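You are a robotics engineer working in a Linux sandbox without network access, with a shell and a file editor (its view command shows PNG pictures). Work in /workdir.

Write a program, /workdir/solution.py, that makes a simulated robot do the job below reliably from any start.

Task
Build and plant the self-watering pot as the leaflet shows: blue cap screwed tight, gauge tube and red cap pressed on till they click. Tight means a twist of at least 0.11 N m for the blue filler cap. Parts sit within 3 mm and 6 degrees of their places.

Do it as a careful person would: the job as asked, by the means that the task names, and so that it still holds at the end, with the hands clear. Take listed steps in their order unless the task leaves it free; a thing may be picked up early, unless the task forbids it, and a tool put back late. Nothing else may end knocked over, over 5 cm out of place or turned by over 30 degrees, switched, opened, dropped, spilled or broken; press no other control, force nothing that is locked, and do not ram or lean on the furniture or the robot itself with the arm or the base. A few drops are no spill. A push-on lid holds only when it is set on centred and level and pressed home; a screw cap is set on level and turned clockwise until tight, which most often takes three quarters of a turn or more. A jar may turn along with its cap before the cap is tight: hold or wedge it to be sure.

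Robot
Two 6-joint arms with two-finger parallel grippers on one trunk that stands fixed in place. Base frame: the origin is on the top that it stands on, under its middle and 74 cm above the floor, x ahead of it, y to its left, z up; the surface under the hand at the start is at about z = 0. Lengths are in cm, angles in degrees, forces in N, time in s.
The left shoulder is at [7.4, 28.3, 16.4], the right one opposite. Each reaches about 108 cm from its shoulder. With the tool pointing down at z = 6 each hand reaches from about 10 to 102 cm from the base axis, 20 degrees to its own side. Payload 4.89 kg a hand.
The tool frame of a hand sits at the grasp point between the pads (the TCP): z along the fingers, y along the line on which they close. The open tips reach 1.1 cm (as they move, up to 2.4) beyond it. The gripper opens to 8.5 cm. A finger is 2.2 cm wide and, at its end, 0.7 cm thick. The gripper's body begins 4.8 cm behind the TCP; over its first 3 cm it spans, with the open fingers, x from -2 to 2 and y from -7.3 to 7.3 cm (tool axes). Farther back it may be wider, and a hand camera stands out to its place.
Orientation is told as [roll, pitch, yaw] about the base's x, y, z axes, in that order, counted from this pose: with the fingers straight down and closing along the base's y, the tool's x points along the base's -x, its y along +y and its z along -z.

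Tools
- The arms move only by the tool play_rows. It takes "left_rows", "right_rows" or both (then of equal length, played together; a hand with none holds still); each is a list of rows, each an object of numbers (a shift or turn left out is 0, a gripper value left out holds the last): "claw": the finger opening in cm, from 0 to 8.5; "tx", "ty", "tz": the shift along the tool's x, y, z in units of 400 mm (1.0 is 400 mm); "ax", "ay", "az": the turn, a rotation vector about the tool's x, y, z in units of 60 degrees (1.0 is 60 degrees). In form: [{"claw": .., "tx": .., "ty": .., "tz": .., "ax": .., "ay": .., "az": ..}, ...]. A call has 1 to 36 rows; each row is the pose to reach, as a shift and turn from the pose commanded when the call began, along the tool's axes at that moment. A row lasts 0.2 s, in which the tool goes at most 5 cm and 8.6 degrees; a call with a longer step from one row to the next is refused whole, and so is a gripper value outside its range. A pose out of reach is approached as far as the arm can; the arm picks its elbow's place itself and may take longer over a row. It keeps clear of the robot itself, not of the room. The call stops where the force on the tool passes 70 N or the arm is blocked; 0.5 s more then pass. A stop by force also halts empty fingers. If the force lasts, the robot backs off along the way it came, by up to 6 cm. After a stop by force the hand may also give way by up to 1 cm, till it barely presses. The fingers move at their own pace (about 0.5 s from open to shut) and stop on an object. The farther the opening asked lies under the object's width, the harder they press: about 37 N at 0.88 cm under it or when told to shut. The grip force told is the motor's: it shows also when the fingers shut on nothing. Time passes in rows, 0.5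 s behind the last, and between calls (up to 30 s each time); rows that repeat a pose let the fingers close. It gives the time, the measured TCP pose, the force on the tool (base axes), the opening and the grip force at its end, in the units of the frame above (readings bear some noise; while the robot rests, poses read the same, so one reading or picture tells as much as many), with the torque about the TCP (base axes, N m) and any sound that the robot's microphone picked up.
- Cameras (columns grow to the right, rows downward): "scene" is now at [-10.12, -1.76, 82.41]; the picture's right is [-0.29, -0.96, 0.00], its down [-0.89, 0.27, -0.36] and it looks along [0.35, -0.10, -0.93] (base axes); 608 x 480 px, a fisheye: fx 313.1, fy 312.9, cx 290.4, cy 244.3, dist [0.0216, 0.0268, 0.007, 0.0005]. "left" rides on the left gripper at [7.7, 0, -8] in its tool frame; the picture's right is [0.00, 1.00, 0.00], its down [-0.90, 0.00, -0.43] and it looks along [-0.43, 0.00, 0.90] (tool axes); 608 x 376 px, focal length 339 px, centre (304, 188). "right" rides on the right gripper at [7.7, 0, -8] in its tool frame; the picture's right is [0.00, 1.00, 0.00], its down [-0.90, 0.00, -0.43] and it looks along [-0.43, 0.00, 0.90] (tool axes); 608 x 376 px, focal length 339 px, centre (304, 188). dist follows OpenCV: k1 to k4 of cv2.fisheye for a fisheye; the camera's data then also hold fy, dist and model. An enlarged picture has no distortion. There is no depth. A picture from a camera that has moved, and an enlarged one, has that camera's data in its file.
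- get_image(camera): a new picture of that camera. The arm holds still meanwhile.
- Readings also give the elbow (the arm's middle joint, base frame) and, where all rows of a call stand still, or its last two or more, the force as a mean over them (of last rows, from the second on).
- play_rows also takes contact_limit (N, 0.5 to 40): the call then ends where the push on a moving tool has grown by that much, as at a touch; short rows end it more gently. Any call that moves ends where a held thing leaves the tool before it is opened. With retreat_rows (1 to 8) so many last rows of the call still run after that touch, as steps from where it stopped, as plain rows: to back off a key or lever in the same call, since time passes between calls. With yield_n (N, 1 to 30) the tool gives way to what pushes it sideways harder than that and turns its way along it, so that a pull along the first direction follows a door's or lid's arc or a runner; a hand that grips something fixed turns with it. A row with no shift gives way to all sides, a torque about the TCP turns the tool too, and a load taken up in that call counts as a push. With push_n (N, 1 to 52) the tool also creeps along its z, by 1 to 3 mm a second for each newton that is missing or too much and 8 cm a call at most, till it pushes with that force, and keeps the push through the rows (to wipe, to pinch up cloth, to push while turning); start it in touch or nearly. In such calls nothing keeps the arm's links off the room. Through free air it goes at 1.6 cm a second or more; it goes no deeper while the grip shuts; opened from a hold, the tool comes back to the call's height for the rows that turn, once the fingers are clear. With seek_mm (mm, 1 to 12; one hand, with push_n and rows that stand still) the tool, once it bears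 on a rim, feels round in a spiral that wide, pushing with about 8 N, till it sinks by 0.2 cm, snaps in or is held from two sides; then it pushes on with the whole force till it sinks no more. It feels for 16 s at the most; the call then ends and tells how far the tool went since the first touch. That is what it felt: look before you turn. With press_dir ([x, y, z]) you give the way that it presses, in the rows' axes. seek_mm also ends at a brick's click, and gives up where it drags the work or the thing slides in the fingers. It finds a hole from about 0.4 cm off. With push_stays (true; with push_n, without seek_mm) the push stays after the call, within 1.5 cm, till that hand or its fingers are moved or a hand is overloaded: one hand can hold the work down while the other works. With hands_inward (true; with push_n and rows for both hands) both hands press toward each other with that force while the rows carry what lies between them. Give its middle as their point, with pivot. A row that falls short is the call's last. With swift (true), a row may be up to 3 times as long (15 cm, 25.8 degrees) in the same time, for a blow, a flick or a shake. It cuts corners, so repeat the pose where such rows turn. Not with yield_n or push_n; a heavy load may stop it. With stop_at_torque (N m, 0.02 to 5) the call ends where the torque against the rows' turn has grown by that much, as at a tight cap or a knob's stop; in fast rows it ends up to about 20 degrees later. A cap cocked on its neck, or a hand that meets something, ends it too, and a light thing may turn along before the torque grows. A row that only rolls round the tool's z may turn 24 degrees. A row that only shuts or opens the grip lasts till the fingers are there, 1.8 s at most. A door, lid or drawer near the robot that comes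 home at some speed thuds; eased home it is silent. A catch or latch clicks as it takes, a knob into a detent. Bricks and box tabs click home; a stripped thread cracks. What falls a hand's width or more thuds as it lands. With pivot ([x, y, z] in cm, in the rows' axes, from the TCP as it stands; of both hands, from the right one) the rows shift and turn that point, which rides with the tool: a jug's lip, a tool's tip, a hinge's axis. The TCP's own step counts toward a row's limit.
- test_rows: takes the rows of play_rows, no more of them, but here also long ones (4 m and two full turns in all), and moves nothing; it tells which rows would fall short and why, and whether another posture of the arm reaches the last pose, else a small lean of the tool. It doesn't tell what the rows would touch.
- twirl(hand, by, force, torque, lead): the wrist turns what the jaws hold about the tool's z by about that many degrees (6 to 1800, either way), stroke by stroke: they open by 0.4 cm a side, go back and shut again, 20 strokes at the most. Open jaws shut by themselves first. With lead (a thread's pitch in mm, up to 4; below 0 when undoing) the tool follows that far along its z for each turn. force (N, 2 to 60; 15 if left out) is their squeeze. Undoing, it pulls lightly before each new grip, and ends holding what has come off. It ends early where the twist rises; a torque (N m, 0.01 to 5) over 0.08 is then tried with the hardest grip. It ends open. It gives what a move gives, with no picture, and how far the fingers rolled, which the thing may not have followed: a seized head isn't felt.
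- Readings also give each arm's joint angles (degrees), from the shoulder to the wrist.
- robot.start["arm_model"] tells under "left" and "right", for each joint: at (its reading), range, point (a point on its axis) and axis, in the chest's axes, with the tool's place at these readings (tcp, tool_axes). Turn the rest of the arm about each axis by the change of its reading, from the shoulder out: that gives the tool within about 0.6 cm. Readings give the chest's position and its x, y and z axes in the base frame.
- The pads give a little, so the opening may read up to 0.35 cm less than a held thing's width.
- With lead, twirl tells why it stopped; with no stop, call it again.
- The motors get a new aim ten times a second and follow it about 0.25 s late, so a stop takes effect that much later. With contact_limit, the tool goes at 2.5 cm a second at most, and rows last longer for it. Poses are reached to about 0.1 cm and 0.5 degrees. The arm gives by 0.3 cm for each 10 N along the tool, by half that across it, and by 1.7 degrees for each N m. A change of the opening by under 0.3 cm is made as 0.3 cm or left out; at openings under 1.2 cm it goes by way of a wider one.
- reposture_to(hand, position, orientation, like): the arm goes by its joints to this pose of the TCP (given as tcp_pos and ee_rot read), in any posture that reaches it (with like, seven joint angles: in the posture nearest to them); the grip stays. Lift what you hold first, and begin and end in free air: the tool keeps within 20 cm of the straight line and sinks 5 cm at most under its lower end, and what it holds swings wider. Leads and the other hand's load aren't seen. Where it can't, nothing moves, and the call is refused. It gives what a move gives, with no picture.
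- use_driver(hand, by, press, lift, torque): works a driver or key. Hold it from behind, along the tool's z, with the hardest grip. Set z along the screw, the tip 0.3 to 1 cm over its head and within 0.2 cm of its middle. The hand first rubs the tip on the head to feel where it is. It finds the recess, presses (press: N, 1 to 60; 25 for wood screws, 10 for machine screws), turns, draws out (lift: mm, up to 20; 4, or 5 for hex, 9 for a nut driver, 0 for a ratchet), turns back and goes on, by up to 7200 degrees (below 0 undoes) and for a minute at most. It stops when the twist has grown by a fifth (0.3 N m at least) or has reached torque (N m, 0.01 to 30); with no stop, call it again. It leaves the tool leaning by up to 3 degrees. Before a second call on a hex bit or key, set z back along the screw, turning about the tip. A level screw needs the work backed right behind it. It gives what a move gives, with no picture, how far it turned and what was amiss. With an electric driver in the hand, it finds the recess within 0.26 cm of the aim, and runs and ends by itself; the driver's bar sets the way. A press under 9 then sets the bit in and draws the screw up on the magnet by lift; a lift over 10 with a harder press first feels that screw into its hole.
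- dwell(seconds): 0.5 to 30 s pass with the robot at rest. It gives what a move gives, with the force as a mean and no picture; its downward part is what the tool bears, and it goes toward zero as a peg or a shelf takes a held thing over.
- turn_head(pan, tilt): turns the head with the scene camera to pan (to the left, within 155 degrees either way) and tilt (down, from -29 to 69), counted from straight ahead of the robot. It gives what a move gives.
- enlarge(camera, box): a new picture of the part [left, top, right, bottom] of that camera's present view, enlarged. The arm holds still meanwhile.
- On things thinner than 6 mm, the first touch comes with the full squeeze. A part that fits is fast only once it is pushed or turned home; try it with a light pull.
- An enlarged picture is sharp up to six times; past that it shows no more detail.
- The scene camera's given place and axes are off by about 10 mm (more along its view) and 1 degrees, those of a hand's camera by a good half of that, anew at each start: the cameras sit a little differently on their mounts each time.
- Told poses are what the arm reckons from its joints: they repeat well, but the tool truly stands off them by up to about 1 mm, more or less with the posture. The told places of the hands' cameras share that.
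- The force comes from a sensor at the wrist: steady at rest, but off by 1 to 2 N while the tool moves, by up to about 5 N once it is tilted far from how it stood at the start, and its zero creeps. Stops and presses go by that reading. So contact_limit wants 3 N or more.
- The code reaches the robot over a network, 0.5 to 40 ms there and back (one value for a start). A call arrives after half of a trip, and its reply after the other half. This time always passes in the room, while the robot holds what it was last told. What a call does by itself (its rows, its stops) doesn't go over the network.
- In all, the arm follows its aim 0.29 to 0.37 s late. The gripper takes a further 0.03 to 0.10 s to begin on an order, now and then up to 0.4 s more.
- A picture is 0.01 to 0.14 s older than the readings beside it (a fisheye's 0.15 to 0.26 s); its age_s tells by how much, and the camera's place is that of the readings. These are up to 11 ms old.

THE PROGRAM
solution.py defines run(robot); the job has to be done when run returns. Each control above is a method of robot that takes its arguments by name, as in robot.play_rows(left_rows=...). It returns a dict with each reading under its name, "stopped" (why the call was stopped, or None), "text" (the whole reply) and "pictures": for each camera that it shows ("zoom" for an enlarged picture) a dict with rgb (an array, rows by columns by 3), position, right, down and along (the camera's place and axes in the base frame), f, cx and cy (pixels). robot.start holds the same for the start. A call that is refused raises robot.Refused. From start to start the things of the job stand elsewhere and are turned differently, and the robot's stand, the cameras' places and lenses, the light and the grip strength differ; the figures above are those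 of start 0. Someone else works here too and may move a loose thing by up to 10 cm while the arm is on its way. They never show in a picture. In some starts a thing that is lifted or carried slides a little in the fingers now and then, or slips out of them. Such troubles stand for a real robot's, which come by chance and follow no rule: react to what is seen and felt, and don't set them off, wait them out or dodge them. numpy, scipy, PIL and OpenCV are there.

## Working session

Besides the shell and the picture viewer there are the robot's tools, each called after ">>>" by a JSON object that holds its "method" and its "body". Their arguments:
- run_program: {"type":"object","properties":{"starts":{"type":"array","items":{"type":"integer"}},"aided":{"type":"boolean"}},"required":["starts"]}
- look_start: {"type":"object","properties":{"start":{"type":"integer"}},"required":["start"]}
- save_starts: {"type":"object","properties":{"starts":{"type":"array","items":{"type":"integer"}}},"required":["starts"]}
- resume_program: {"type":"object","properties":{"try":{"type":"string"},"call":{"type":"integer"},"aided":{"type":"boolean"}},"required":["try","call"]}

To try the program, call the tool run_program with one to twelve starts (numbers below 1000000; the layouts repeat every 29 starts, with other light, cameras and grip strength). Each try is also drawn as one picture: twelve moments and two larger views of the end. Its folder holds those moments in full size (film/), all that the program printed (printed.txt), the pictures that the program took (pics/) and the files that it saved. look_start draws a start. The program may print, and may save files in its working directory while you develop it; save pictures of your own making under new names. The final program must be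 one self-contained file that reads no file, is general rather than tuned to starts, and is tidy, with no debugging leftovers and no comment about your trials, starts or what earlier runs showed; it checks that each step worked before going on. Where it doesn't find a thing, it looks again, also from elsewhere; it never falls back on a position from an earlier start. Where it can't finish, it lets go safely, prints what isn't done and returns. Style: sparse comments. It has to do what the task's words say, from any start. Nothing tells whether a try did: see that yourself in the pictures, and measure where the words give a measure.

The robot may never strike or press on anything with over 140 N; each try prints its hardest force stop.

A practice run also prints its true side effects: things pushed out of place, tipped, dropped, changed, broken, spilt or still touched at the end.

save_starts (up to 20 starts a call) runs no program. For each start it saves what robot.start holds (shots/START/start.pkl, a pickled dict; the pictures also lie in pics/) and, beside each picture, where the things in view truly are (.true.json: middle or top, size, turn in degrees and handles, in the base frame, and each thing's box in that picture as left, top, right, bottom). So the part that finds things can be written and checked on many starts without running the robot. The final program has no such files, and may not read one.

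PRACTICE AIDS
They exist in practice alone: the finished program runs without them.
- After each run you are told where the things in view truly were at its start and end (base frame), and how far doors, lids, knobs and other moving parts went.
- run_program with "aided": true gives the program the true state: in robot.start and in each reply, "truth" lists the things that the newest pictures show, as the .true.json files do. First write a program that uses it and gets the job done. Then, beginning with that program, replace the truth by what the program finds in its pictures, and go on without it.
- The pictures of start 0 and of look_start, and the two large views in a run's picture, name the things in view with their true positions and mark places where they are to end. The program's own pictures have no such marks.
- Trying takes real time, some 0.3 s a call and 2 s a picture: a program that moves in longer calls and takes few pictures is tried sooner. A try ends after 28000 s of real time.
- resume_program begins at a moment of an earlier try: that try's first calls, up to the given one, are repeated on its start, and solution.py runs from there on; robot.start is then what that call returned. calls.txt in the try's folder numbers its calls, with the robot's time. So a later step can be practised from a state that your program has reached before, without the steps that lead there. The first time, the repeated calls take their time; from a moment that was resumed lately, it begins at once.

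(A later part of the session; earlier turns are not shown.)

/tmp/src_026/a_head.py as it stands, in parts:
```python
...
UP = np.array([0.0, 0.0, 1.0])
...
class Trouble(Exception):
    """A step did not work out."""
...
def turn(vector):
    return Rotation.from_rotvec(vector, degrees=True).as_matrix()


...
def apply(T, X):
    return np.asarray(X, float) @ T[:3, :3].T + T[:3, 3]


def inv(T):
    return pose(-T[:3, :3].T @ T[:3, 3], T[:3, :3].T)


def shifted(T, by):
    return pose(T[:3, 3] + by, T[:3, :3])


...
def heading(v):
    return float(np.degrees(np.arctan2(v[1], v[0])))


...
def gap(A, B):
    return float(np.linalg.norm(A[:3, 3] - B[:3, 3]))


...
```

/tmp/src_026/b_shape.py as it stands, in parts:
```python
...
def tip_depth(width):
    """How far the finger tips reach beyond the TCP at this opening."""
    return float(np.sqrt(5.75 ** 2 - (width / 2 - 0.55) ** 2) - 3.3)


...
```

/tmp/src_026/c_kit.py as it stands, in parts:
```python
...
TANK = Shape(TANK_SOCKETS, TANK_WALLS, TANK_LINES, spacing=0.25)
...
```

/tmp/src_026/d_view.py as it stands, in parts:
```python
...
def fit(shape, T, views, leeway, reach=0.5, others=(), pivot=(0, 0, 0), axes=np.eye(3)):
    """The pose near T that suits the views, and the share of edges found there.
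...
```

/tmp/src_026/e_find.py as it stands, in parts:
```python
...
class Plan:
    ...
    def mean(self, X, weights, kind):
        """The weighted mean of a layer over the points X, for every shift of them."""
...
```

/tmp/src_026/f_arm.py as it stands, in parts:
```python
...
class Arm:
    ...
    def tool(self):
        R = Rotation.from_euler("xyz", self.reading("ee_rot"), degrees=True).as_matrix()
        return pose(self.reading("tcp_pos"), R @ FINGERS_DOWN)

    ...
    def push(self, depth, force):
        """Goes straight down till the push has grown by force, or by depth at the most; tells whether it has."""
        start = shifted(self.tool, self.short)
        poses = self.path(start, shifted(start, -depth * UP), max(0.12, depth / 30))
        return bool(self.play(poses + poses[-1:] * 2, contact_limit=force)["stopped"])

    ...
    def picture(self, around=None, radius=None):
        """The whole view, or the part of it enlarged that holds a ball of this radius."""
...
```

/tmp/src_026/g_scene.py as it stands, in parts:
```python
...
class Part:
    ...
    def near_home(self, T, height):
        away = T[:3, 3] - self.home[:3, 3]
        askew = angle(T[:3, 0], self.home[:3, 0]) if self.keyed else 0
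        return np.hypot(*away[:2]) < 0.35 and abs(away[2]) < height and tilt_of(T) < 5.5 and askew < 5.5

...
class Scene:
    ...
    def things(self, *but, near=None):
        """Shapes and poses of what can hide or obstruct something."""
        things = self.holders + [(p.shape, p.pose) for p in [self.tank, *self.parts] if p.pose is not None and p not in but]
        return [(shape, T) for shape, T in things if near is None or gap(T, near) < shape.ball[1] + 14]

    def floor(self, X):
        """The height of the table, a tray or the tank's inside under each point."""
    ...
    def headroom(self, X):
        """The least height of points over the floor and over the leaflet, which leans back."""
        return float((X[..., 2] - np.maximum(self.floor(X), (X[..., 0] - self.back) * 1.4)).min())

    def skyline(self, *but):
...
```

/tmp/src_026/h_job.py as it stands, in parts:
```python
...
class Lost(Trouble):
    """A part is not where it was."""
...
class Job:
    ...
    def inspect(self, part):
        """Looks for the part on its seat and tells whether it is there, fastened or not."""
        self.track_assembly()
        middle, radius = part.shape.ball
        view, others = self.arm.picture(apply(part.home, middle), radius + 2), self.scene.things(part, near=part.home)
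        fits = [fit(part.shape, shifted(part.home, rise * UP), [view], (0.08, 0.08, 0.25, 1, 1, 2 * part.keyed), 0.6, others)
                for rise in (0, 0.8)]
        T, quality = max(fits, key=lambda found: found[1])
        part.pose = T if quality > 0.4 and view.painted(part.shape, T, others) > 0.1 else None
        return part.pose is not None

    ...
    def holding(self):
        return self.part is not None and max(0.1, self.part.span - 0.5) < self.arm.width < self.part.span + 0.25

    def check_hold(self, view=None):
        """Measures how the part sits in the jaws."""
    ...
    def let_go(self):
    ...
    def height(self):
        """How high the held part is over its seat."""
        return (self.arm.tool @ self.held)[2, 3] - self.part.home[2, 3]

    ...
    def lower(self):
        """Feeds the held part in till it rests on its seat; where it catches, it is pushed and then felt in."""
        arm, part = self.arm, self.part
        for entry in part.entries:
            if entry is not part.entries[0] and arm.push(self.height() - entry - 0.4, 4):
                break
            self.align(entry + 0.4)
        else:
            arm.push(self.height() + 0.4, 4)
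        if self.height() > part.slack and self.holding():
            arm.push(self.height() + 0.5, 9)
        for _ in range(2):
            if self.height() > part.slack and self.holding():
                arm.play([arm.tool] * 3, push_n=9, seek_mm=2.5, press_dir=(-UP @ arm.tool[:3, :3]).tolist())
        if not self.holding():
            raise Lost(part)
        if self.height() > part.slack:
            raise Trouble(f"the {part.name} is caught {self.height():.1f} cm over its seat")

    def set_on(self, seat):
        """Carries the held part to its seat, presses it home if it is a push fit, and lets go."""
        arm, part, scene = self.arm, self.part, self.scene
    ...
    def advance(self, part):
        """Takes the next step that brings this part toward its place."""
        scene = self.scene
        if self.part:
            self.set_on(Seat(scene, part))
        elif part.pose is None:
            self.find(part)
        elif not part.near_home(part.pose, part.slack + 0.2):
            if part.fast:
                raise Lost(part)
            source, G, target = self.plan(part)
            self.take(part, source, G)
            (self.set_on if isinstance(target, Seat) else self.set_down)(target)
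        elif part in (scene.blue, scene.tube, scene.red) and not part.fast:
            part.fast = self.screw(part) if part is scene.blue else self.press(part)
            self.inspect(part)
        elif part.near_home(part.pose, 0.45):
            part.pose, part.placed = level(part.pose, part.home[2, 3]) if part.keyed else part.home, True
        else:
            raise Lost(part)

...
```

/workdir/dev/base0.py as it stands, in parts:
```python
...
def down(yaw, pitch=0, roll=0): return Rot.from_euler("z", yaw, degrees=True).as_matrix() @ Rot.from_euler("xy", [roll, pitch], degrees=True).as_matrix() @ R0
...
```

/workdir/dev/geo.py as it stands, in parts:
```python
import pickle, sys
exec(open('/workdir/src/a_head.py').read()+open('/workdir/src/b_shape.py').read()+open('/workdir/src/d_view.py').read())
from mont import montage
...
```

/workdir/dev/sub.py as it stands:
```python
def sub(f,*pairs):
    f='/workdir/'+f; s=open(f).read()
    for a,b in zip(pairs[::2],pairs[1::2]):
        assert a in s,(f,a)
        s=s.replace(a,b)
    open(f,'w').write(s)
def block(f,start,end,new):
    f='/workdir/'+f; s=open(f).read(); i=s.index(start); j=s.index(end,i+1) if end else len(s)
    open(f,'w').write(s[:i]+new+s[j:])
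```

```bash
cd /workdir && cat src/e_find.py src/f_arm.py; cat dev/build.sh dev/trace.py dev/x1.py dev/t_slide.py
```

```text
# ---------------------------------------------------------------- finding things

class Plan:
    """A picture laid flat on level planes, to search it for shapes seen from above.

    Edges do not count where the picture shows one of the ignored bodies, which are given by their corners.
    """

    def __init__(self, view, cell, ignored=()):
        self.view, self.cell, self.layers = view, cell, {}
        valid = np.ones(view.rgb.shape[:2], np.float32)
        for body in ignored:
            cv2.fillConvexPoly(valid, cv2.convexHull(np.rint(view.project(body)).astype(np.int32)), 0)
        self.valid = cv2.erode(valid, np.ones((5, 5)), borderValue=0)
        corners = view.on_plane(np.array([[0, 0], [1, 0], [0, 1], [1, 1]]) * view.size, 0)[:, :2]
        near = np.maximum(corners.min(0), TABLE[0])
        far = np.maximum(np.minimum(corners.max(0), TABLE[1]), near + 1)
        self.grid = np.stack(np.meshgrid(*(np.arange(a, b, cell) for a, b in zip(near, far))), -1)
        blur = max(0.5, 0.4 * cell * view.f / view.pose[2, 3])
        self.rgb = cv2.GaussianBlur(view.rgb.astype(np.float32), (0, 0), blur)

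    def layer(self, z, kind):
        """At height z, the likeness to a colour, or the cosine or sine of twice the edges' angle."""
        if z not in self.layers:
            uv = self.view.project(np.dstack([self.grid, np.full(self.grid.shape[:2], z)]))
            rgb = sample(self.rgb, uv)
            gx, gy = (cv2.Sobel(np.log(rgb + 30), -1, i, 1 - i, scale=0.33) for i in (1, 0))
            xx, yy, xy = (gx * gx).sum(-1), (gy * gy).sum(-1), (gx * gy).sum(-1)
            weight = sample(self.valid, uv) / (xx + yy + 0.15 ** 2)
            waves = [cv2.GaussianBlur((m * weight).astype(np.float32), (0, 0), 0.7) for m in (yy - xx, -2 * xy)]
            self.layers[z] = {"rgb": rgb, "cos": waves[0], "sin": waves[1]}
        layer = self.layers[z]
        if kind not in layer:
            layer[kind] = likeness(layer["rgb"], kind)
        return layer[kind]

    def mean(self, X, weights, kind):
        """The weighted mean of a layer over the points X, for every shift of them."""
        heights = np.round(X[:, 2].max() - np.round(X[:, 2].max() - X[:, 2]), 1)
        cells = np.rint(X[:, :2] / self.cell).astype(int)
        half, total = np.abs(cells).max(), 0
        for z in np.unique(heights):
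            kernel = np.zeros((2 * half + 1,) * 2, np.float32)
            np.add.at(kernel, tuple(cells[heights == z].T[::-1] + half), weights[heights == z] / len(X))
            total = total + cv2.filter2D(self.layer(z, kind), -1, kernel, borderType=cv2.BORDER_CONSTANT)
        return total

    def search(self, shape, rest, yaws=(0,), count=4, apart=1.0):
        """The likeliest poses, with their scores, of a shape that lies as rest does, turned by one of the yaws."""
        above = apply(inv(rest), 1e3 * UP)
        local, along = shape.edges(above)
        along = along @ rest[:3, :3].T
        seen = (shape.clear | ~shape.hides(local, above)) & (np.abs(along[:, 2]) < 0.7)
        local, double = local[seen], 2 * np.arctan2(along[seen, 1], along[seen, 0])
        patch = shape.painted(above) if shape.paint else ()
        best, which = np.full(self.grid.shape[:2], -1.0), np.zeros(self.grid.shape[:2])
        for yaw in yaws:
            T, phase = flat(0, 0, 0, yaw) @ rest, double + 2 * np.radians(yaw)
            score = self.mean(apply(T, local), np.cos(phase), "cos") + self.mean(apply(T, local), np.sin(phase), "sin")
            if len(patch):
                score = score * self.mean(apply(T, patch), np.ones(len(patch)), shape.paint[0])
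            which[score > best] = yaw
            best = np.maximum(best, score)
        found = []
        for _ in range(count):
            row, column = np.unravel_index(best.argmax(), best.shape)
            found.append((float(best[row, column]), flat(*self.grid[row, column], 0, which[row, column]) @ rest))
            cv2.circle(best, (int(column), int(row)), int(apart / self.cell), -1, -1)
        return found


def tank_in(view, yaws=range(0, 180, 3), heights=(0,), inside=(SOCKETS, np.eye(4))):
    """The tank's pose and the quality of the fit; what is inside tells its ends apart."""
    loose, plan = np.array([0.3, 0.3, 0.3, 0.7, 0.7, 1.5]), Plan(view, 0.25)
    yaw = heading(plan.search(TANK, np.eye(4), yaws, 1)[0][1][:3, 0])
    starts = [plan.search(TANK, flat(0, 0, z), yaw + np.arange(-3, 4, 1.5), 1)[0][1] for z in heights]
    T = max((fit(TANK, T, [view], loose, 0.7) for T in starts), key=lambda found: found[1])[0]
    shape, within = inside
    T = max((T, T @ flat(0, 0, 0, 180)), key=lambda way: fit(shape, way @ within, [view], (0.1, 0.1, 0, 0, 0, 0), 0.3)[1])
    return fit(TANK, T, [view], loose / 2, 0.15, [(shape, T @ within)])


def level(T, z=None):
    """The upright pose nearest to T."""
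    return flat(*T[:2, 3], T[2, 3] if z is None else z, heading(T[:3, 0]))


def camera_error(views, tanks):
    """How a camera truly sits on its mount, where the tank stands, and the misfit, from the tank's pose in each view."""
    marks = np.array([a for a, _ in rectangle(8.3, 5, TANK_RIM)] + [(*POT_AT, 1.7), (*GAUGE_AT, 1.8)])
    seen = [apply(inv(view.pose) @ tank, marks) for view, tank in zip(views, tanks)]

    def unpack(x):
        return pose(x[:3], turn(x[3:6])), nudged(level(tanks[0], 0), np.r_[x[6:8], 0, 0, 0, x[8]])

    def misfit(x):
        error, T = unpack(x)
        expected = [apply(inv(view.pose @ error) @ T, marks) for view in views]
        return np.ravel([(a[:, :2] / a[:, 2:] - b[:, :2] / b[:, 2:]) * b[:, 2:] for a, b in zip(expected, seen)])

    solved = least_squares(lambda x: np.r_[misfit(x), 0.03 * x[:6]], np.zeros(9))
    return *unpack(solved.x), float(np.abs(misfit(solved.x)).max())


# ---------------------------------------------------------------- arms

WRIST, WRIST_RADIUS = (0, 0, -24.2), 24.3


def aimed(yaw, direction=-UP):
    """The tool's axes: fingers down at this yaw, then swung to point along direction."""
    return swing(-UP, direction) @ turn(yaw * UP) @ FINGERS_DOWN


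def yaw_of(R):
    return heading(-(swing(R[:, 2], -UP) @ R)[:, 0])


class Arm:
    """One arm with its gripper and its camera."""

    def __init__(self, rig, name):
        self.rig, self.name = rig, name
        start = rig.robot.start
        model = start["arm_model"][name]
        joints = np.array(model["point"]) + start["chest position"]
        self.base = joints[0, :2]
        self.side = float(np.sign(self.base[1]))
        self.offset = abs((np.array(model["tcp"]) - model["point"][0]) @ model["axis"][1])
        self.lens = start["pictures"][name]
        axes = np.array([self.lens["right"], self.lens["down"], self.lens["along"]], float).T
        self.mount = inv(self.tool) @ pose(self.lens["position"], Rotation.from_matrix(axes).as_matrix())
        self.load, self.failed, self.short = [], [], np.zeros(3)

    def reading(self, what):
        return self.rig.readings[f"{self.name}_{what}"]

    @property
    def tool(self):
        R = Rotation.from_euler("xyz", self.reading("ee_rot"), degrees=True).as_matrix()
        return pose(self.reading("tcp_pos"), R @ FINGERS_DOWN)

    @property
    def width(self):
        return float(self.reading("width"))

    def wrist(self, T):
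        """How far the wrist stands from the arm's base, and the heading of the arm's plane."""
        away = apply(T, WRIST)[:2] - self.base
        far = np.hypot(*away)
        return far, heading(away) + self.side * np.degrees(np.arcsin(min(1, self.offset / far)))

    def twist(self, T):
        """The roll of the last joint from the middle of its range."""
        return wrap(yaw_of(T[:3, :3]) - self.wrist(T)[1])

    def path(self, A, B, step=4.4, turn_step=8.0):
        """Poses from A to B that ease in and out, within the wrist's range and round the arm's own base."""
        a, b = (self.wrist(T)[1] + self.twist(T) for T in (A, B))
        nearest = min(WRIST_RADIUS, self.wrist(A)[0], self.wrist(B)[0])

        def at(s):
            T = pose(A[:3, 3] + s * (B[:3, 3] - A[:3, 3]), aimed(a + s * (b - a), A[:3, 2] + s * (B[:3, 2] - A[:3, 2])))
            outward = unit((*(apply(T, WRIST)[:2] - self.base), 0))
            return shifted(T, outward * max(0, nearest - self.wrist(T)[0]))

        shares = np.linspace(0, 1, 25)
        poses = [at(s) for s in shares]
        rows = np.cumsum([0] + [max(gap(P, Q) / step, turn_gap(P, Q) / turn_step, 1e-6) for P, Q in zip(poses, poses[1:])])
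        n = int(np.ceil(rows[-1]))
        marks = np.arange(1, n + 1) if n < 3 else np.r_[0.4, np.arange(1, n), n - 0.45, n - 0.12, n]
        return [at(s) for s in np.interp(marks / n * rows[-1], rows, shares)]

    def rows(self, poses, claw=None):
        rows, back = [], inv(shifted(self.tool, self.short))
        for T in poses:
            step = back @ T
            values = np.r_[step[:3, 3] / 40, turn_vector(step[:3, :3]) / 60]
            rows.append(dict(zip(("tx", "ty", "tz", "ax", "ay", "az"), map(float, values))))
            if claw is not None:
                rows[-1]["claw"] = float(np.clip(claw, 0, 8.5))
        return {f"{self.name}_rows": rows}

    def play(self, poses, claw=None, **options):
        """Plays poses as rows. These count from the last aim, which the joints' friction leaves a little way off."""
        reply = self.rig.call("play_rows", **self.rows(poses, claw), **options)
        short = (poses[-1] - self.tool)[:3, 3]
        self.short = 0.7 * short * (not reply["stopped"] and np.linalg.norm(short) < 0.15)
        return reply

    def move(self, goal, claw=None, step=4.4, **options):
        """Goes straight to goal and comes to rest; returns why it stopped short, or None."""
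        for _ in range(6):
            poses = self.path(self.tool, goal, step)
            turned_far = [turn_gap(self.tool, T) > 165 for T in poses[:34]]
            leg = poses[:(turned_far + [True]).index(True)]
            stopped = self.play(leg + leg[-1:] * 2, claw, **options)["stopped"]
            if stopped or len(leg) == len(poses) and gap(self.tool, goal) < 0.3:
                return stopped
        return "out of reach"

    def go(self, goal, claw=None, **options):
        stopped = self.move(goal, claw, **options)
        if stopped:
            raise Trouble(f"the {self.name} hand did not get there ({stopped})")

    def push(self, depth, force):
        """Goes straight down till the push has grown by force, or by depth at the most; tells whether it has."""
        start = shifted(self.tool, self.short)
        poses = self.path(start, shifted(start, -depth * UP), max(0.12, depth / 30))
        return bool(self.play(poses + poses[-1:] * 2, contact_limit=force)["stopped"])

    def grip(self, width):
        self.play([shifted(self.tool, self.short)] * 3, width)

    def reaches(self, T):
        """Tells whether the hand can come down to T, with a little to spare toward the arm's own base."""
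        T = shifted(T, 0.6 * unit((*(self.base - T[:2, 3]), 0)))
        poses = self.path(self.tool, shifted(T, 14 * UP), 15, 25) + [shifted(T, z * UP) for z in range(11, -2, -3)]
        return "every row is in reach" in self.rig.call("test_rows", **self.rows(poses))["text"]

    def picture(self, around=None, radius=None):
        """The whole view, or the part of it enlarged that holds a ball of this radius."""
        if around is None:
            picture = self.rig.call("get_image", camera=self.name)["pictures"][self.name]
        else:
            lens = self.lens
            size = np.array(lens["rgb"].shape[1::-1])
            c = apply(inv(self.tool @ self.mount), around)
            half = size / 2 * np.clip(lens["f"] * radius * np.linalg.norm(c) / c[2] ** 2 / (size[1] / 2), 1 / 6, 1)
            middle = np.clip((lens["cx"], lens["cy"]) + lens["f"] * c[:2] / c[2], half, size - half)
            box = [int(round(v)) for v in (*(middle - half), *(middle + half))]
            picture = self.rig.call("enlarge", camera=self.name, box=box)["pictures"]["zoom"]
        return View(picture, self.tool, self.mount, [(fingers(self.width), np.eye(4)), *self.load])

    def eyeing(self, X, distance, yaw, lean=25.0, aside=0.0):
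        """The tool's pose that has X in mid-picture, or aside of it; at a lean of 25 the camera looks straight down."""
        R = turn(yaw * UP) @ turn((0, lean, 0)) @ FINGERS_DOWN
        return pose(X - R @ apply(self.mount, (aside, 0, distance)), R)


class Rig:
    """The robot with its latest readings."""

    def __init__(self, robot):
        self.robot, self.readings, self.clicked = robot, robot.start, False
        self.arms = [Arm(self, "left"), Arm(self, "right")]

    def call(self, name, **arguments):
        try:
            reply = getattr(self.robot, name)(**arguments)
        except self.robot.Refused as refusal:
            raise Trouble(f"{name} was refused ({refusal})") from refusal
        if "left_tcp_pos" in reply:
            self.readings = reply
        self.clicked |= bool(re.search("^heard:.*(snap|click)", reply["text"], re.MULTILINE))
        return reply
#!/bin/bash
# build.sh [extra files...]
cd /workdir; cat src/*.py "$@" > solution.py; python3 -c "import ast;ast.parse(open('solution.py').read())" && wc -l solution.py


# dev tracing
import time as _time, os as _os, pickle as _pickle, sys as _sys
_os.makedirs("ov", exist_ok=True)
_LOG = open("log.txt", "w"); _N = [0]; _RIG = [None]; _FITS = []
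np.set_printoptions(precision=2, suppress=True, linewidth=170)
def log(*a):
    t = _RIG[0].readings["time"] if _RIG[0] else 0
    print("%6.1f" % t, *a, file=_LOG, flush=True)
_NAMES = {id(v): k for k, v in list(globals().items()) if isinstance(v, Shape)}
_Scene = Scene.__init__
def _si(self):
    _Scene(self)
    for i, p in enumerate(self.parts): _NAMES.setdefault(id(p.mouth), "M%d" % i)
Scene.__init__ = _si
_NAMES.update({id(h): "H%d" % i for i, h in enumerate(HOLDERS)})
def _pack(v):
    return dict(jpg=cv2.imencode(".jpg", v.rgb, [1, 95])[1], f=v.f, cx=v.centre[0] + .5, cy=v.centre[1] + .5, tool=v.tool, pose=v.pose,
                width=2 * (v.blockers[0][0].boxes[0][0][1] + .08), load=[(_NAMES.get(id(s)), X) for s, X in v.blockers[1:]])
_fit = fit
def fit(shape, T, views, leeway, reach=0.5, others=(), *a, **k):
    T2, q = _fit(shape, T, views, leeway, reach, others, *a, **k)
    f = _sys._getframe(1); who = f.f_code.co_name
    if who == "examine": who = f.f_back.f_code.co_name + str(len(views))
    if who.startswith("<") or who in ("tank_in",): return T2, q
    v = views[-1]; _N[0] += 1
    im = np.ascontiguousarray(v.rgb[..., ::-1]).copy()
    p = Probe(v, shape, T2, .1, others)
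    if len(p.points):
        tr = p.nearest(np.zeros(len(p.points)), max(.025, 1.2 * p.pixel))[1]
        for (x, y), t in zip(v.project(p.points), tr):
            cv2.circle(im, (int(round(x * 16)), int(round(y * 16))), 14, (0, 255, 0) if t > .3 else (255, 0, 255), -1, cv2.LINE_AA, 4)
    name = _NAMES.get(id(shape), "?")
    _pickle.dump(dict(shape=name, T=T, T2=T2, leeway=leeway, reach=reach, a=a, k=k, others=[(_NAMES.get(id(s)), X) for s, X in others],
                      views=[_pack(x) for x in views]), open("ov/%03d.pkl" % _N[0], "wb"))
    cv2.putText(im, "%d %s %s q%.2f" % (_N[0], who, name, q), (4, 20), 0, .7, (0, 255, 255), 2)
    cv2.imwrite("ov/%03d.jpg" % _N[0], im)
    d = T2[:3, 3] - T[:3, 3]; r = turn_vector(T2[:3, :3] @ T[:3, :3].T)
    if who == "check_hold": d, r = d @ v.tool[:3, :3], r @ v.tool[:3, :3]
    log("#%d" % _N[0], who, name, "q%.2f p%.2f n%d" % (q, v.painted(shape, T2, others), len(p.points)), "at", T2[:3, 3], "d", d, "r", r.round(1), "t%.0f" % tilt_of(T2))
    return T2, q
_call = Rig.call
def _logged(self, name, **k):
    _RIG[0] = self
    o = _call(self, name, **k)
    if name in ("play_rows", "twirl"):
        h = k.get("hand") or ("left" if "left_rows" in k else "right")
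        extra = {a: b for a, b in k.items() if not a.endswith("_rows")}
        snd = [l for l in o["text"].split("\n") if not l.startswith(("time", "left_", "right_", "chest", "head pan", "left joints", "right joints", "stopped"))]
        if extra or o["stopped"] or snd:
            log(" ", h[0], name, extra, "tcp", np.array(o[h + "_tcp_pos"]), "F", np.array(o[h + "_contact_force"]), "M", np.array(o[h + "_moment"]), "w", o[h + "_width"], (o["stopped"] or "")[:110], *snd)
    return o
Rig.call = _logged
_choose = choose_grasp
def choose_grasp(arm, source, target):
    t = _time.process_time(); G = _choose(arm, source, target)
    if G is None: log("no grasp", arm.name, source.part.name)
    else:
        T = source.pose @ G
        log("grasp", source.part.name, arm.name, type(target).__name__, "%.0f>%.0f" % (tilt_of(source.pose), tilt_of(target.pose)), "lean %.0f yaw %.0f twist %.0f room %.2f" % (angle(T[:3, 2], -UP), yaw_of(T[:3, :3]), arm.twist(T), source.room(T)), "G", G[:3, 3], "%.1fs" % (_time.process_time() - t))
    return G
_ce = camera_error
def camera_error(v, t):
    o = _ce(v, t); log("camera", o[0][:3, 3], turn_vector(o[0][:3, :3]), "tank", o[1][:2, 3], "%.1f misfit %.3f" % (heading(o[1][:3, 0]), o[2])); return o
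_grip = Arm.grip
def _g(self, w):
    _grip(self, w); log("  grip %.2f ->" % w, self.width, self.reading("grasp_force"), "F", np.array(self.reading("contact_force")))
Arm.grip = _g
_call3 = Rig.call; _TF = open("tests.txt", "w")
def _c3(self, name, **k):
    o = _call3(self, name, **k)
    if name == "test_rows":
        a = self.arms["right_rows" in k]; r = list(k.values())[0]; n = len(r); r = r[-1]
        T = a.tool @ pose([40 * r["t" + c] for c in "xyz"], turn([60 * r["a" + c] for c in "xyz"]))
        _print("%.1f" % self.readings["time"], a.name, T[:3, 3].round(1), "dir", T[:3, 2].round(2), "far %.1f twist %.0f n%d" % (a.wrist(T)[0], a.twist(T), n), o["text"].replace("\n", " ")[:330], file=_TF, flush=True)
    return o
Rig.call = _c3
_fnd = Job.plan
def _pl(self, part):
    sc = self.scene
    _pickle.dump(dict(part=sc.parts.index(part), poses=[(p.pose, p.placed) for p in [sc.tank, *sc.parts]], trays=sc.trays, holders=[(HOLDERS.index(s), T) for s, T in sc.holders]), open("ov/scene_%04d.pkl" % self.rig.readings["time"], "wb"))
    return _fnd(self, part)
Job.plan = _pl

_print = print
def print(*a, **k):
    _print(*a, **k)
    if not k: log("PRINT", *a)
_lower = Job.lower
def _l(self):
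    try: _lower(self)
    finally:
        if self.part: log("rest", self.part.name, "%.2f" % self.height())
Job.lower = _l
_install = Job.install
def _i(self, part):
    log("==", part.name); _install(self, part)
Job.install = _i
exec(open('/workdir/dev/lib.py').read())
import re,collections,time
rg=np.random.default_rng(1); recs=collections.defaultdict(list)
for d in sorted(glob.glob('/workdir/runs/026_start*')):
    for l in open(d+'/log.txt'):
        m=re.search(r'#(\d+) check_hold (\w+) q(\S+)',l)
        if m and float(m[3])>.55 and not (m[2]=='FLOAT' and d[-2:] in('27','28')): recs[m[2]].append((d.split('/')[-1],int(m[1])))
def old(d,was,keyed):
    lee=np.array([0.15,0.08,0.08,0.4,1.5,0.7*keyed]); pv,ax=d['a']
    T,q=fit(d['shape'],was,d['views'],lee,.4,d['others'],pv,ax)
    if q<.55 or gap(T,was)>.1:
        plumb=turn(heading(ax[:,0])*UP)
        for drop in (.2,.6,1.1):
            s,b=fit(d['shape'],shifted(was,-drop*UP),d['views'],(.06,.06,.25,.6,4,1.5*keyed),.7,d['others'],pv,plumb)
            if b>q-.02*(drop==.2): T,q=s,b
    return T
def new(d,was,keyed):
    lee=np.array([0.15,0.08,0.08,0.4,1.5,0.7*keyed]); pv,ax=d['a']
    F=[fit(d['shape'],was,d['views'],lee,.4,d['others'],pv,ax)]
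    if F[0][1]<.5 or gap(F[0][0],was)>.12:
        plumb=turn(heading(ax[:,0])*UP)
        F=[fit(d['shape'],shifted(was,-drop*UP),d['views'],(.07,.07,.2,.6,K,1.5*keyed),.7,d['others'],pv,plumb) for drop in (0,.35,.7,1.1)]
    return max(F,key=lambda f:f[1])[0]
import os; K=float(os.environ.get('K',.4))
for name in sys.argv[1:]:
    E=[];t0=time.time()
    for i in rg.permutation(len(recs[name]))[:48]:
        d=loadfit(*recs[name][i]); T=d['T2']; pv,ax=d['a']; keyed=name in('DECK','PLANT')
        if np.linalg.norm(np.array(d['leeway'])[:1]-.15)>.01: continue
        up=rg.choice([0,1,1,1])*rg.uniform(.15,1.2 if name in('FLOAT','TUBE','WICK','BLUE_CAP') else .6); rot=rg.choice([0,1])*rg.normal()*4
        was=shifted(nudged(T@pose(pv),np.r_[0,0,0,ax[:,1]*rot])@inv(pose(pv)),up*UP+rg.normal(size=3)*(.05,.05,.02))
        E.append([[np.hypot(*(S-T)[:2,3]),abs((S-T)[2,3]),angle(S[:3,2],T[:3,2])] for S in (old(d,was,keyed),new(d,was,keyed))])
    E=np.array(E); bad=((E[...,0]>.12)|(E[...,1]>.2)|(E[...,2]>2)).sum(0)
    print(name,len(E),'bad old/new',bad,'median',np.median(E,0).ravel(),'max new',E[:,1].max(0),'%.0fs'%(time.time()-t0),flush=True)
```

```bash
cd /workdir && cat dev/sub.py && cat > /tmp/ed1.py <<'EOF'
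exec(open('/workdir/dev/sub.py').read())
block('h_job', '    def check_hold(self, view=None):', '    def let_go(self):', '''    def check_hold(self, view=None):
        """Measures how the part sits in the jaws; if it has moved there, it has most likely slid down."""
        arm, part = self.arm, self.part
        if not self.holding():
            raise Lost(part)
        was, (middle, radius) = arm.tool @ self.held, part.shape.ball
        view = copy(view or arm.picture(apply(was, middle), radius + 0.8))
        view.blockers = view.blockers[:1]
        pivot = apply(inv(self.held), (0, 0, tip_depth(part.span) - 0.5))
        others, axes = self.scene.things(near=was), arm.tool[:3, :3]
        T, quality = fit(part.shape, was, [view], (0.15, 0.08, 0.08, 0.4, 1.5, 0.7 * part.keyed), 0.4, others, pivot, axes)
        if quality < 0.55 or gap(T, was) > 0.1:
            leeway, plumb = (0.06, 0.06, 0.25, 0.6, 4, 1.5 * part.keyed), turn(heading(axes[:, 0]) * UP)
            slid = [fit(part.shape, shifted(was, -drop * UP), [view], leeway, 0.7, others, pivot, plumb)
                    for drop in (0.2, 0.6, 1.1)]
            T = best_of([(T, quality - 0.02), *slid])[0]
        self.held = inv(view.tool) @ T
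        arm.load = [(part.shape, self.held)]

''')
EOF
cat dev/sub.py
```

```text
def sub(f,*pairs):
    f='/workdir/'+f; s=open(f).read()
    for a,b in zip(pairs[::2],pairs[1::2]):
        assert a in s,(f,a)
        s=s.replace(a,b)
    open(f,'w').write(s)
def block(f,start,end,new):
    f='/workdir/'+f; s=open(f).read(); i=s.index(start); j=s.index(end,i+1) if end else len(s)
    open(f,'w').write(s[:i]+new+s[j:])
def sub(f,*pairs):
    f='/workdir/'+f; s=open(f).read()
    for a,b in zip(pairs[::2],pairs[1::2]):
        assert a in s,(f,a)
        s=s.replace(a,b)
    open(f,'w').write(s)
def block(f,start,end,new):
    f='/workdir/'+f; s=open(f).read(); i=s.index(start); j=s.index(end,i+1) if end else len(s)
    open(f,'w').write(s[:i]+new+s[j:])
```

```bash
cd /workdir && cat > /tmp/ed1.py <<'EOF'
exec(open('/workdir/dev/sub.py').read())
H='src/h_job.py'
block(H, '    def check_hold(self, view=None):', '    def let_go(self):', '''    def check_hold(self, view=None):
        """Measures how the part sits in the jaws; if it has moved there, it has most likely slid down."""
        arm, part = self.arm, self.part
        if not self.holding():
            raise Lost(part)
        was, (middle, radius) = arm.tool @ self.held, part.shape.ball
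        view = copy(view or arm.picture(apply(was, middle), radius + 0.8))
        view.blockers = view.blockers[:1]
        pivot = apply(inv(self.held), (0, 0, tip_depth(part.span) - 0.5))
        others, axes = self.scene.things(near=was), arm.tool[:3, :3]
        T, quality = fit(part.shape, was, [view], (0.15, 0.08, 0.08, 0.4, 1.5, 0.7 * part.keyed), 0.4, others, pivot, axes)
        if quality < 0.55 or gap(T, was) > 0.1:
            leeway, plumb = (0.06, 0.06, 0.25, 0.6, 4, 1.5 * part.keyed), turn(heading(axes[:, 0]) * UP)
            starts = [shifted(was, -drop * UP) for drop in (0.2, 0.6, 1.1)]
            slid = [fit(part.shape, start, [view], leeway, 0.7, others, pivot, plumb) for start in starts]
            T = best_fit([(T, quality - 0.02), *slid])[0]
        self.held = inv(view.tool) @ T
        arm.load = [(part.shape, self.held)]

''')
sub(H,
'''        T, quality = max(fits, key=lambda found: found[1])
        part.pose = T if''',
'''        T, quality = max(fits, key=lambda found: found[1] - 0.2 * gap(found[0], part.home))
        part.pose = T if''',
'''        if self.height() > part.slack and self.holding():
            arm.push(self.height() + 0.5, 9)
''',
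'''        if self.height() > part.slack:
            self.check_hold()
        if self.height() > part.slack:
            arm.push(self.height() + 0.5, 9)
''',
'''        if self.height() > part.slack:
            raise Trouble(f"the {part.name} is caught''',
'''        if self.height() > max(part.slack, part.entries[-1] - 0.45):
            raise Trouble(f"the {part.name} is caught''',
'part.near_home(part.pose, part.slack + 0.2)','part.near_home(part.pose, part.slack + 0.05)',
'part.near_home(part.pose, 0.45)','part.near_home(part.pose, 0.3)')
sub('src/e_find.py','T = max((fit(TANK, T, [view], loose, 0.7) for T in starts), key=lambda found: found[1])[0]','T = best_fit(fit(TANK, T, [view], loose, 0.7) for T in starts)[0]')
open('/workdir/src/d_view.py','a').write('''

def best_fit(fits):
    return max(fits, key=lambda found: found[1])
''')
sub('src/g_scene.py','''        return float((X[..., 2] - np.maximum(self.floor(X), (X[..., 0] - self.back) * 1.4)).min())
''','''        beside = len(self.trays) == 2 and np.abs(X[:, 1] - np.mean(self.trays, 0)[1, 3]) > 27
        return float((X[:, 2] - np.maximum(self.floor(X), np.where(beside, 0, (X[:, 0] - self.back) * 1.4))).min())
''')
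EOF
python3 /tmp/ed1.py && dev/build.sh dev/trace.py dev/x1.py; cat dev/t_plan.py; ls runs | tail -15
```

```text
1612 solution.py
exec(open('/workdir/dev/lib.py').read())
import time, collections
rig=fakerig()
def reaches(self,T):
    far=self.wrist(T)[0]; w=apply(T,WRIST); lean=angle(T[:3,2],-UP)
    return far>(24.2 if lean<5 else 27) and w[1]*self.side>-40 and np.hypot(w[0],w[1])>13
Arm.reaches=reaches
class J(Job):
    def __init__(s,sc): s.rig,s.scene,s.arm=rig,sc,rig.arms[0]
    def use(s,a): s.arm=a
idx=int(sys.argv[2]); rg=np.random.default_rng(int(sys.argv[4]) if len(sys.argv)>4 else 0); res=collections.Counter(); ims=[]; t0=time.time()
for k in range(int(sys.argv[3])):
    sc,_=loadscene(sys.argv[1]); part=sc.parts[idx]; p0=part.pose[:3,3].copy(); tilt=part.tilts[0]
    while True:
        a=rg.uniform(0,6.28); p=p0+rg.uniform(2,11)*np.array([np.cos(a),np.sin(a),0]); T=flat(*p[:2],float(sc.floor(p)),rg.uniform(0,360))@part.rest(tilt)
        X=apply(T,part.shape.cloud[::5]); sky=sc.skyline(part)
        if np.ptp(sc.floor(X))==0 and sc.floor(p)<.5 and np.linalg.norm(X[:,None,:2]-sky[:,:2],axis=2).min()>.15: break
    part.pose=T; steps=[]; job=J(sc)
    for _ in range(3):
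        try: src,G,tgt=job.plan(part)
        except Trouble: steps.append('X'); break
        if isinstance(tgt,Seat): steps.append('seat'); break
        part.pose=tgt.best(job.arm,G)@inv(G); steps.append("E"*part.endwise+job.arm.name[0]+'%.0f'%tilt_of(part.pose))
        if tilt_of(part.pose)<5: break
    res[" ".join(steps)]+=1
    if steps[-1]=='X' or len(steps)==3:
        im=np.full((376,608,3),255,np.uint8); f=lambda X:(np.c_[304-(X[:,1]-p[1])*16,188-(X[:,0]-p[0])*16]).astype(int)
        for q,z in zip(f(sky),sky[:,2]): cv2.circle(im,tuple(map(int,q)),1,(int(max(0,200-z*30)),)*3,-1)
        for q in f(apply(T,part.shape.cloud)): cv2.circle(im,tuple(map(int,q)),1,(0,0,255),-1)
        cv2.putText(im,'%s %s'%(p[:2].round(),steps),(4,25),0,.8,(255,0,0),2); ims.append(im)
print(part.name,dict(res),'%.0fs'%(time.time()-t0))
if ims: grid(ims[:12],'/tmp/p%d.jpg'%idx,4,.5)
025_start28012
025_start30013
025_start33017
026_start22
026_start23
026_start24
026_start25
026_start26
026_start27
026_start28
026_start29
026_start30
026_start31
026_start32
026_start46
```

>>> {"method": "look_start", "body": {"start": 17}}

```text
time: 0.0
left_tcp_pos: [54.72, 12.36, 31.11]
left_ee_rot: [0.0, 0.0, 0.0]
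left_contact_force: [0.0, 0.0, 0.0]
left_moment: [0.0, 0.0, 0.0]
left_width: 8.52
left_grasp_force: 0.1
left_joint angles: [17.7, 8.6, 0.0, 86.0, 94.6, 90.0, 17.7]
left_elbow: [11.8, 39.4, 58.41]
right_tcp_pos: [54.46, -28.58, 34.45]
right_ee_rot: [0.0, 0.0, 0.0]
right_contact_force: [0.0, 0.0, 0.0]
right_moment: [0.0, 0.0, 0.0]
right_width: 8.52
right_grasp_force: 0.1
right_joint angles: [0.0, -1.0, 0.0, 91.4, 90.4, 90.0, 0.0]
right_elbow: [5.31, -41.31, 58.91]
chest position: [0.0, -0.01, 16.4]
chest axes: [[1.0, 0.0, 0.0], [0.0, 1.0, 0.0], [0.0, 0.0, 1.0]]
head pan, tilt: [8.1, 61.1]
pictures: runs/027_start17/pics/000_scene.png, runs/027_start17/pics/000_right.png, runs/027_start17/pics/000_left.png
```

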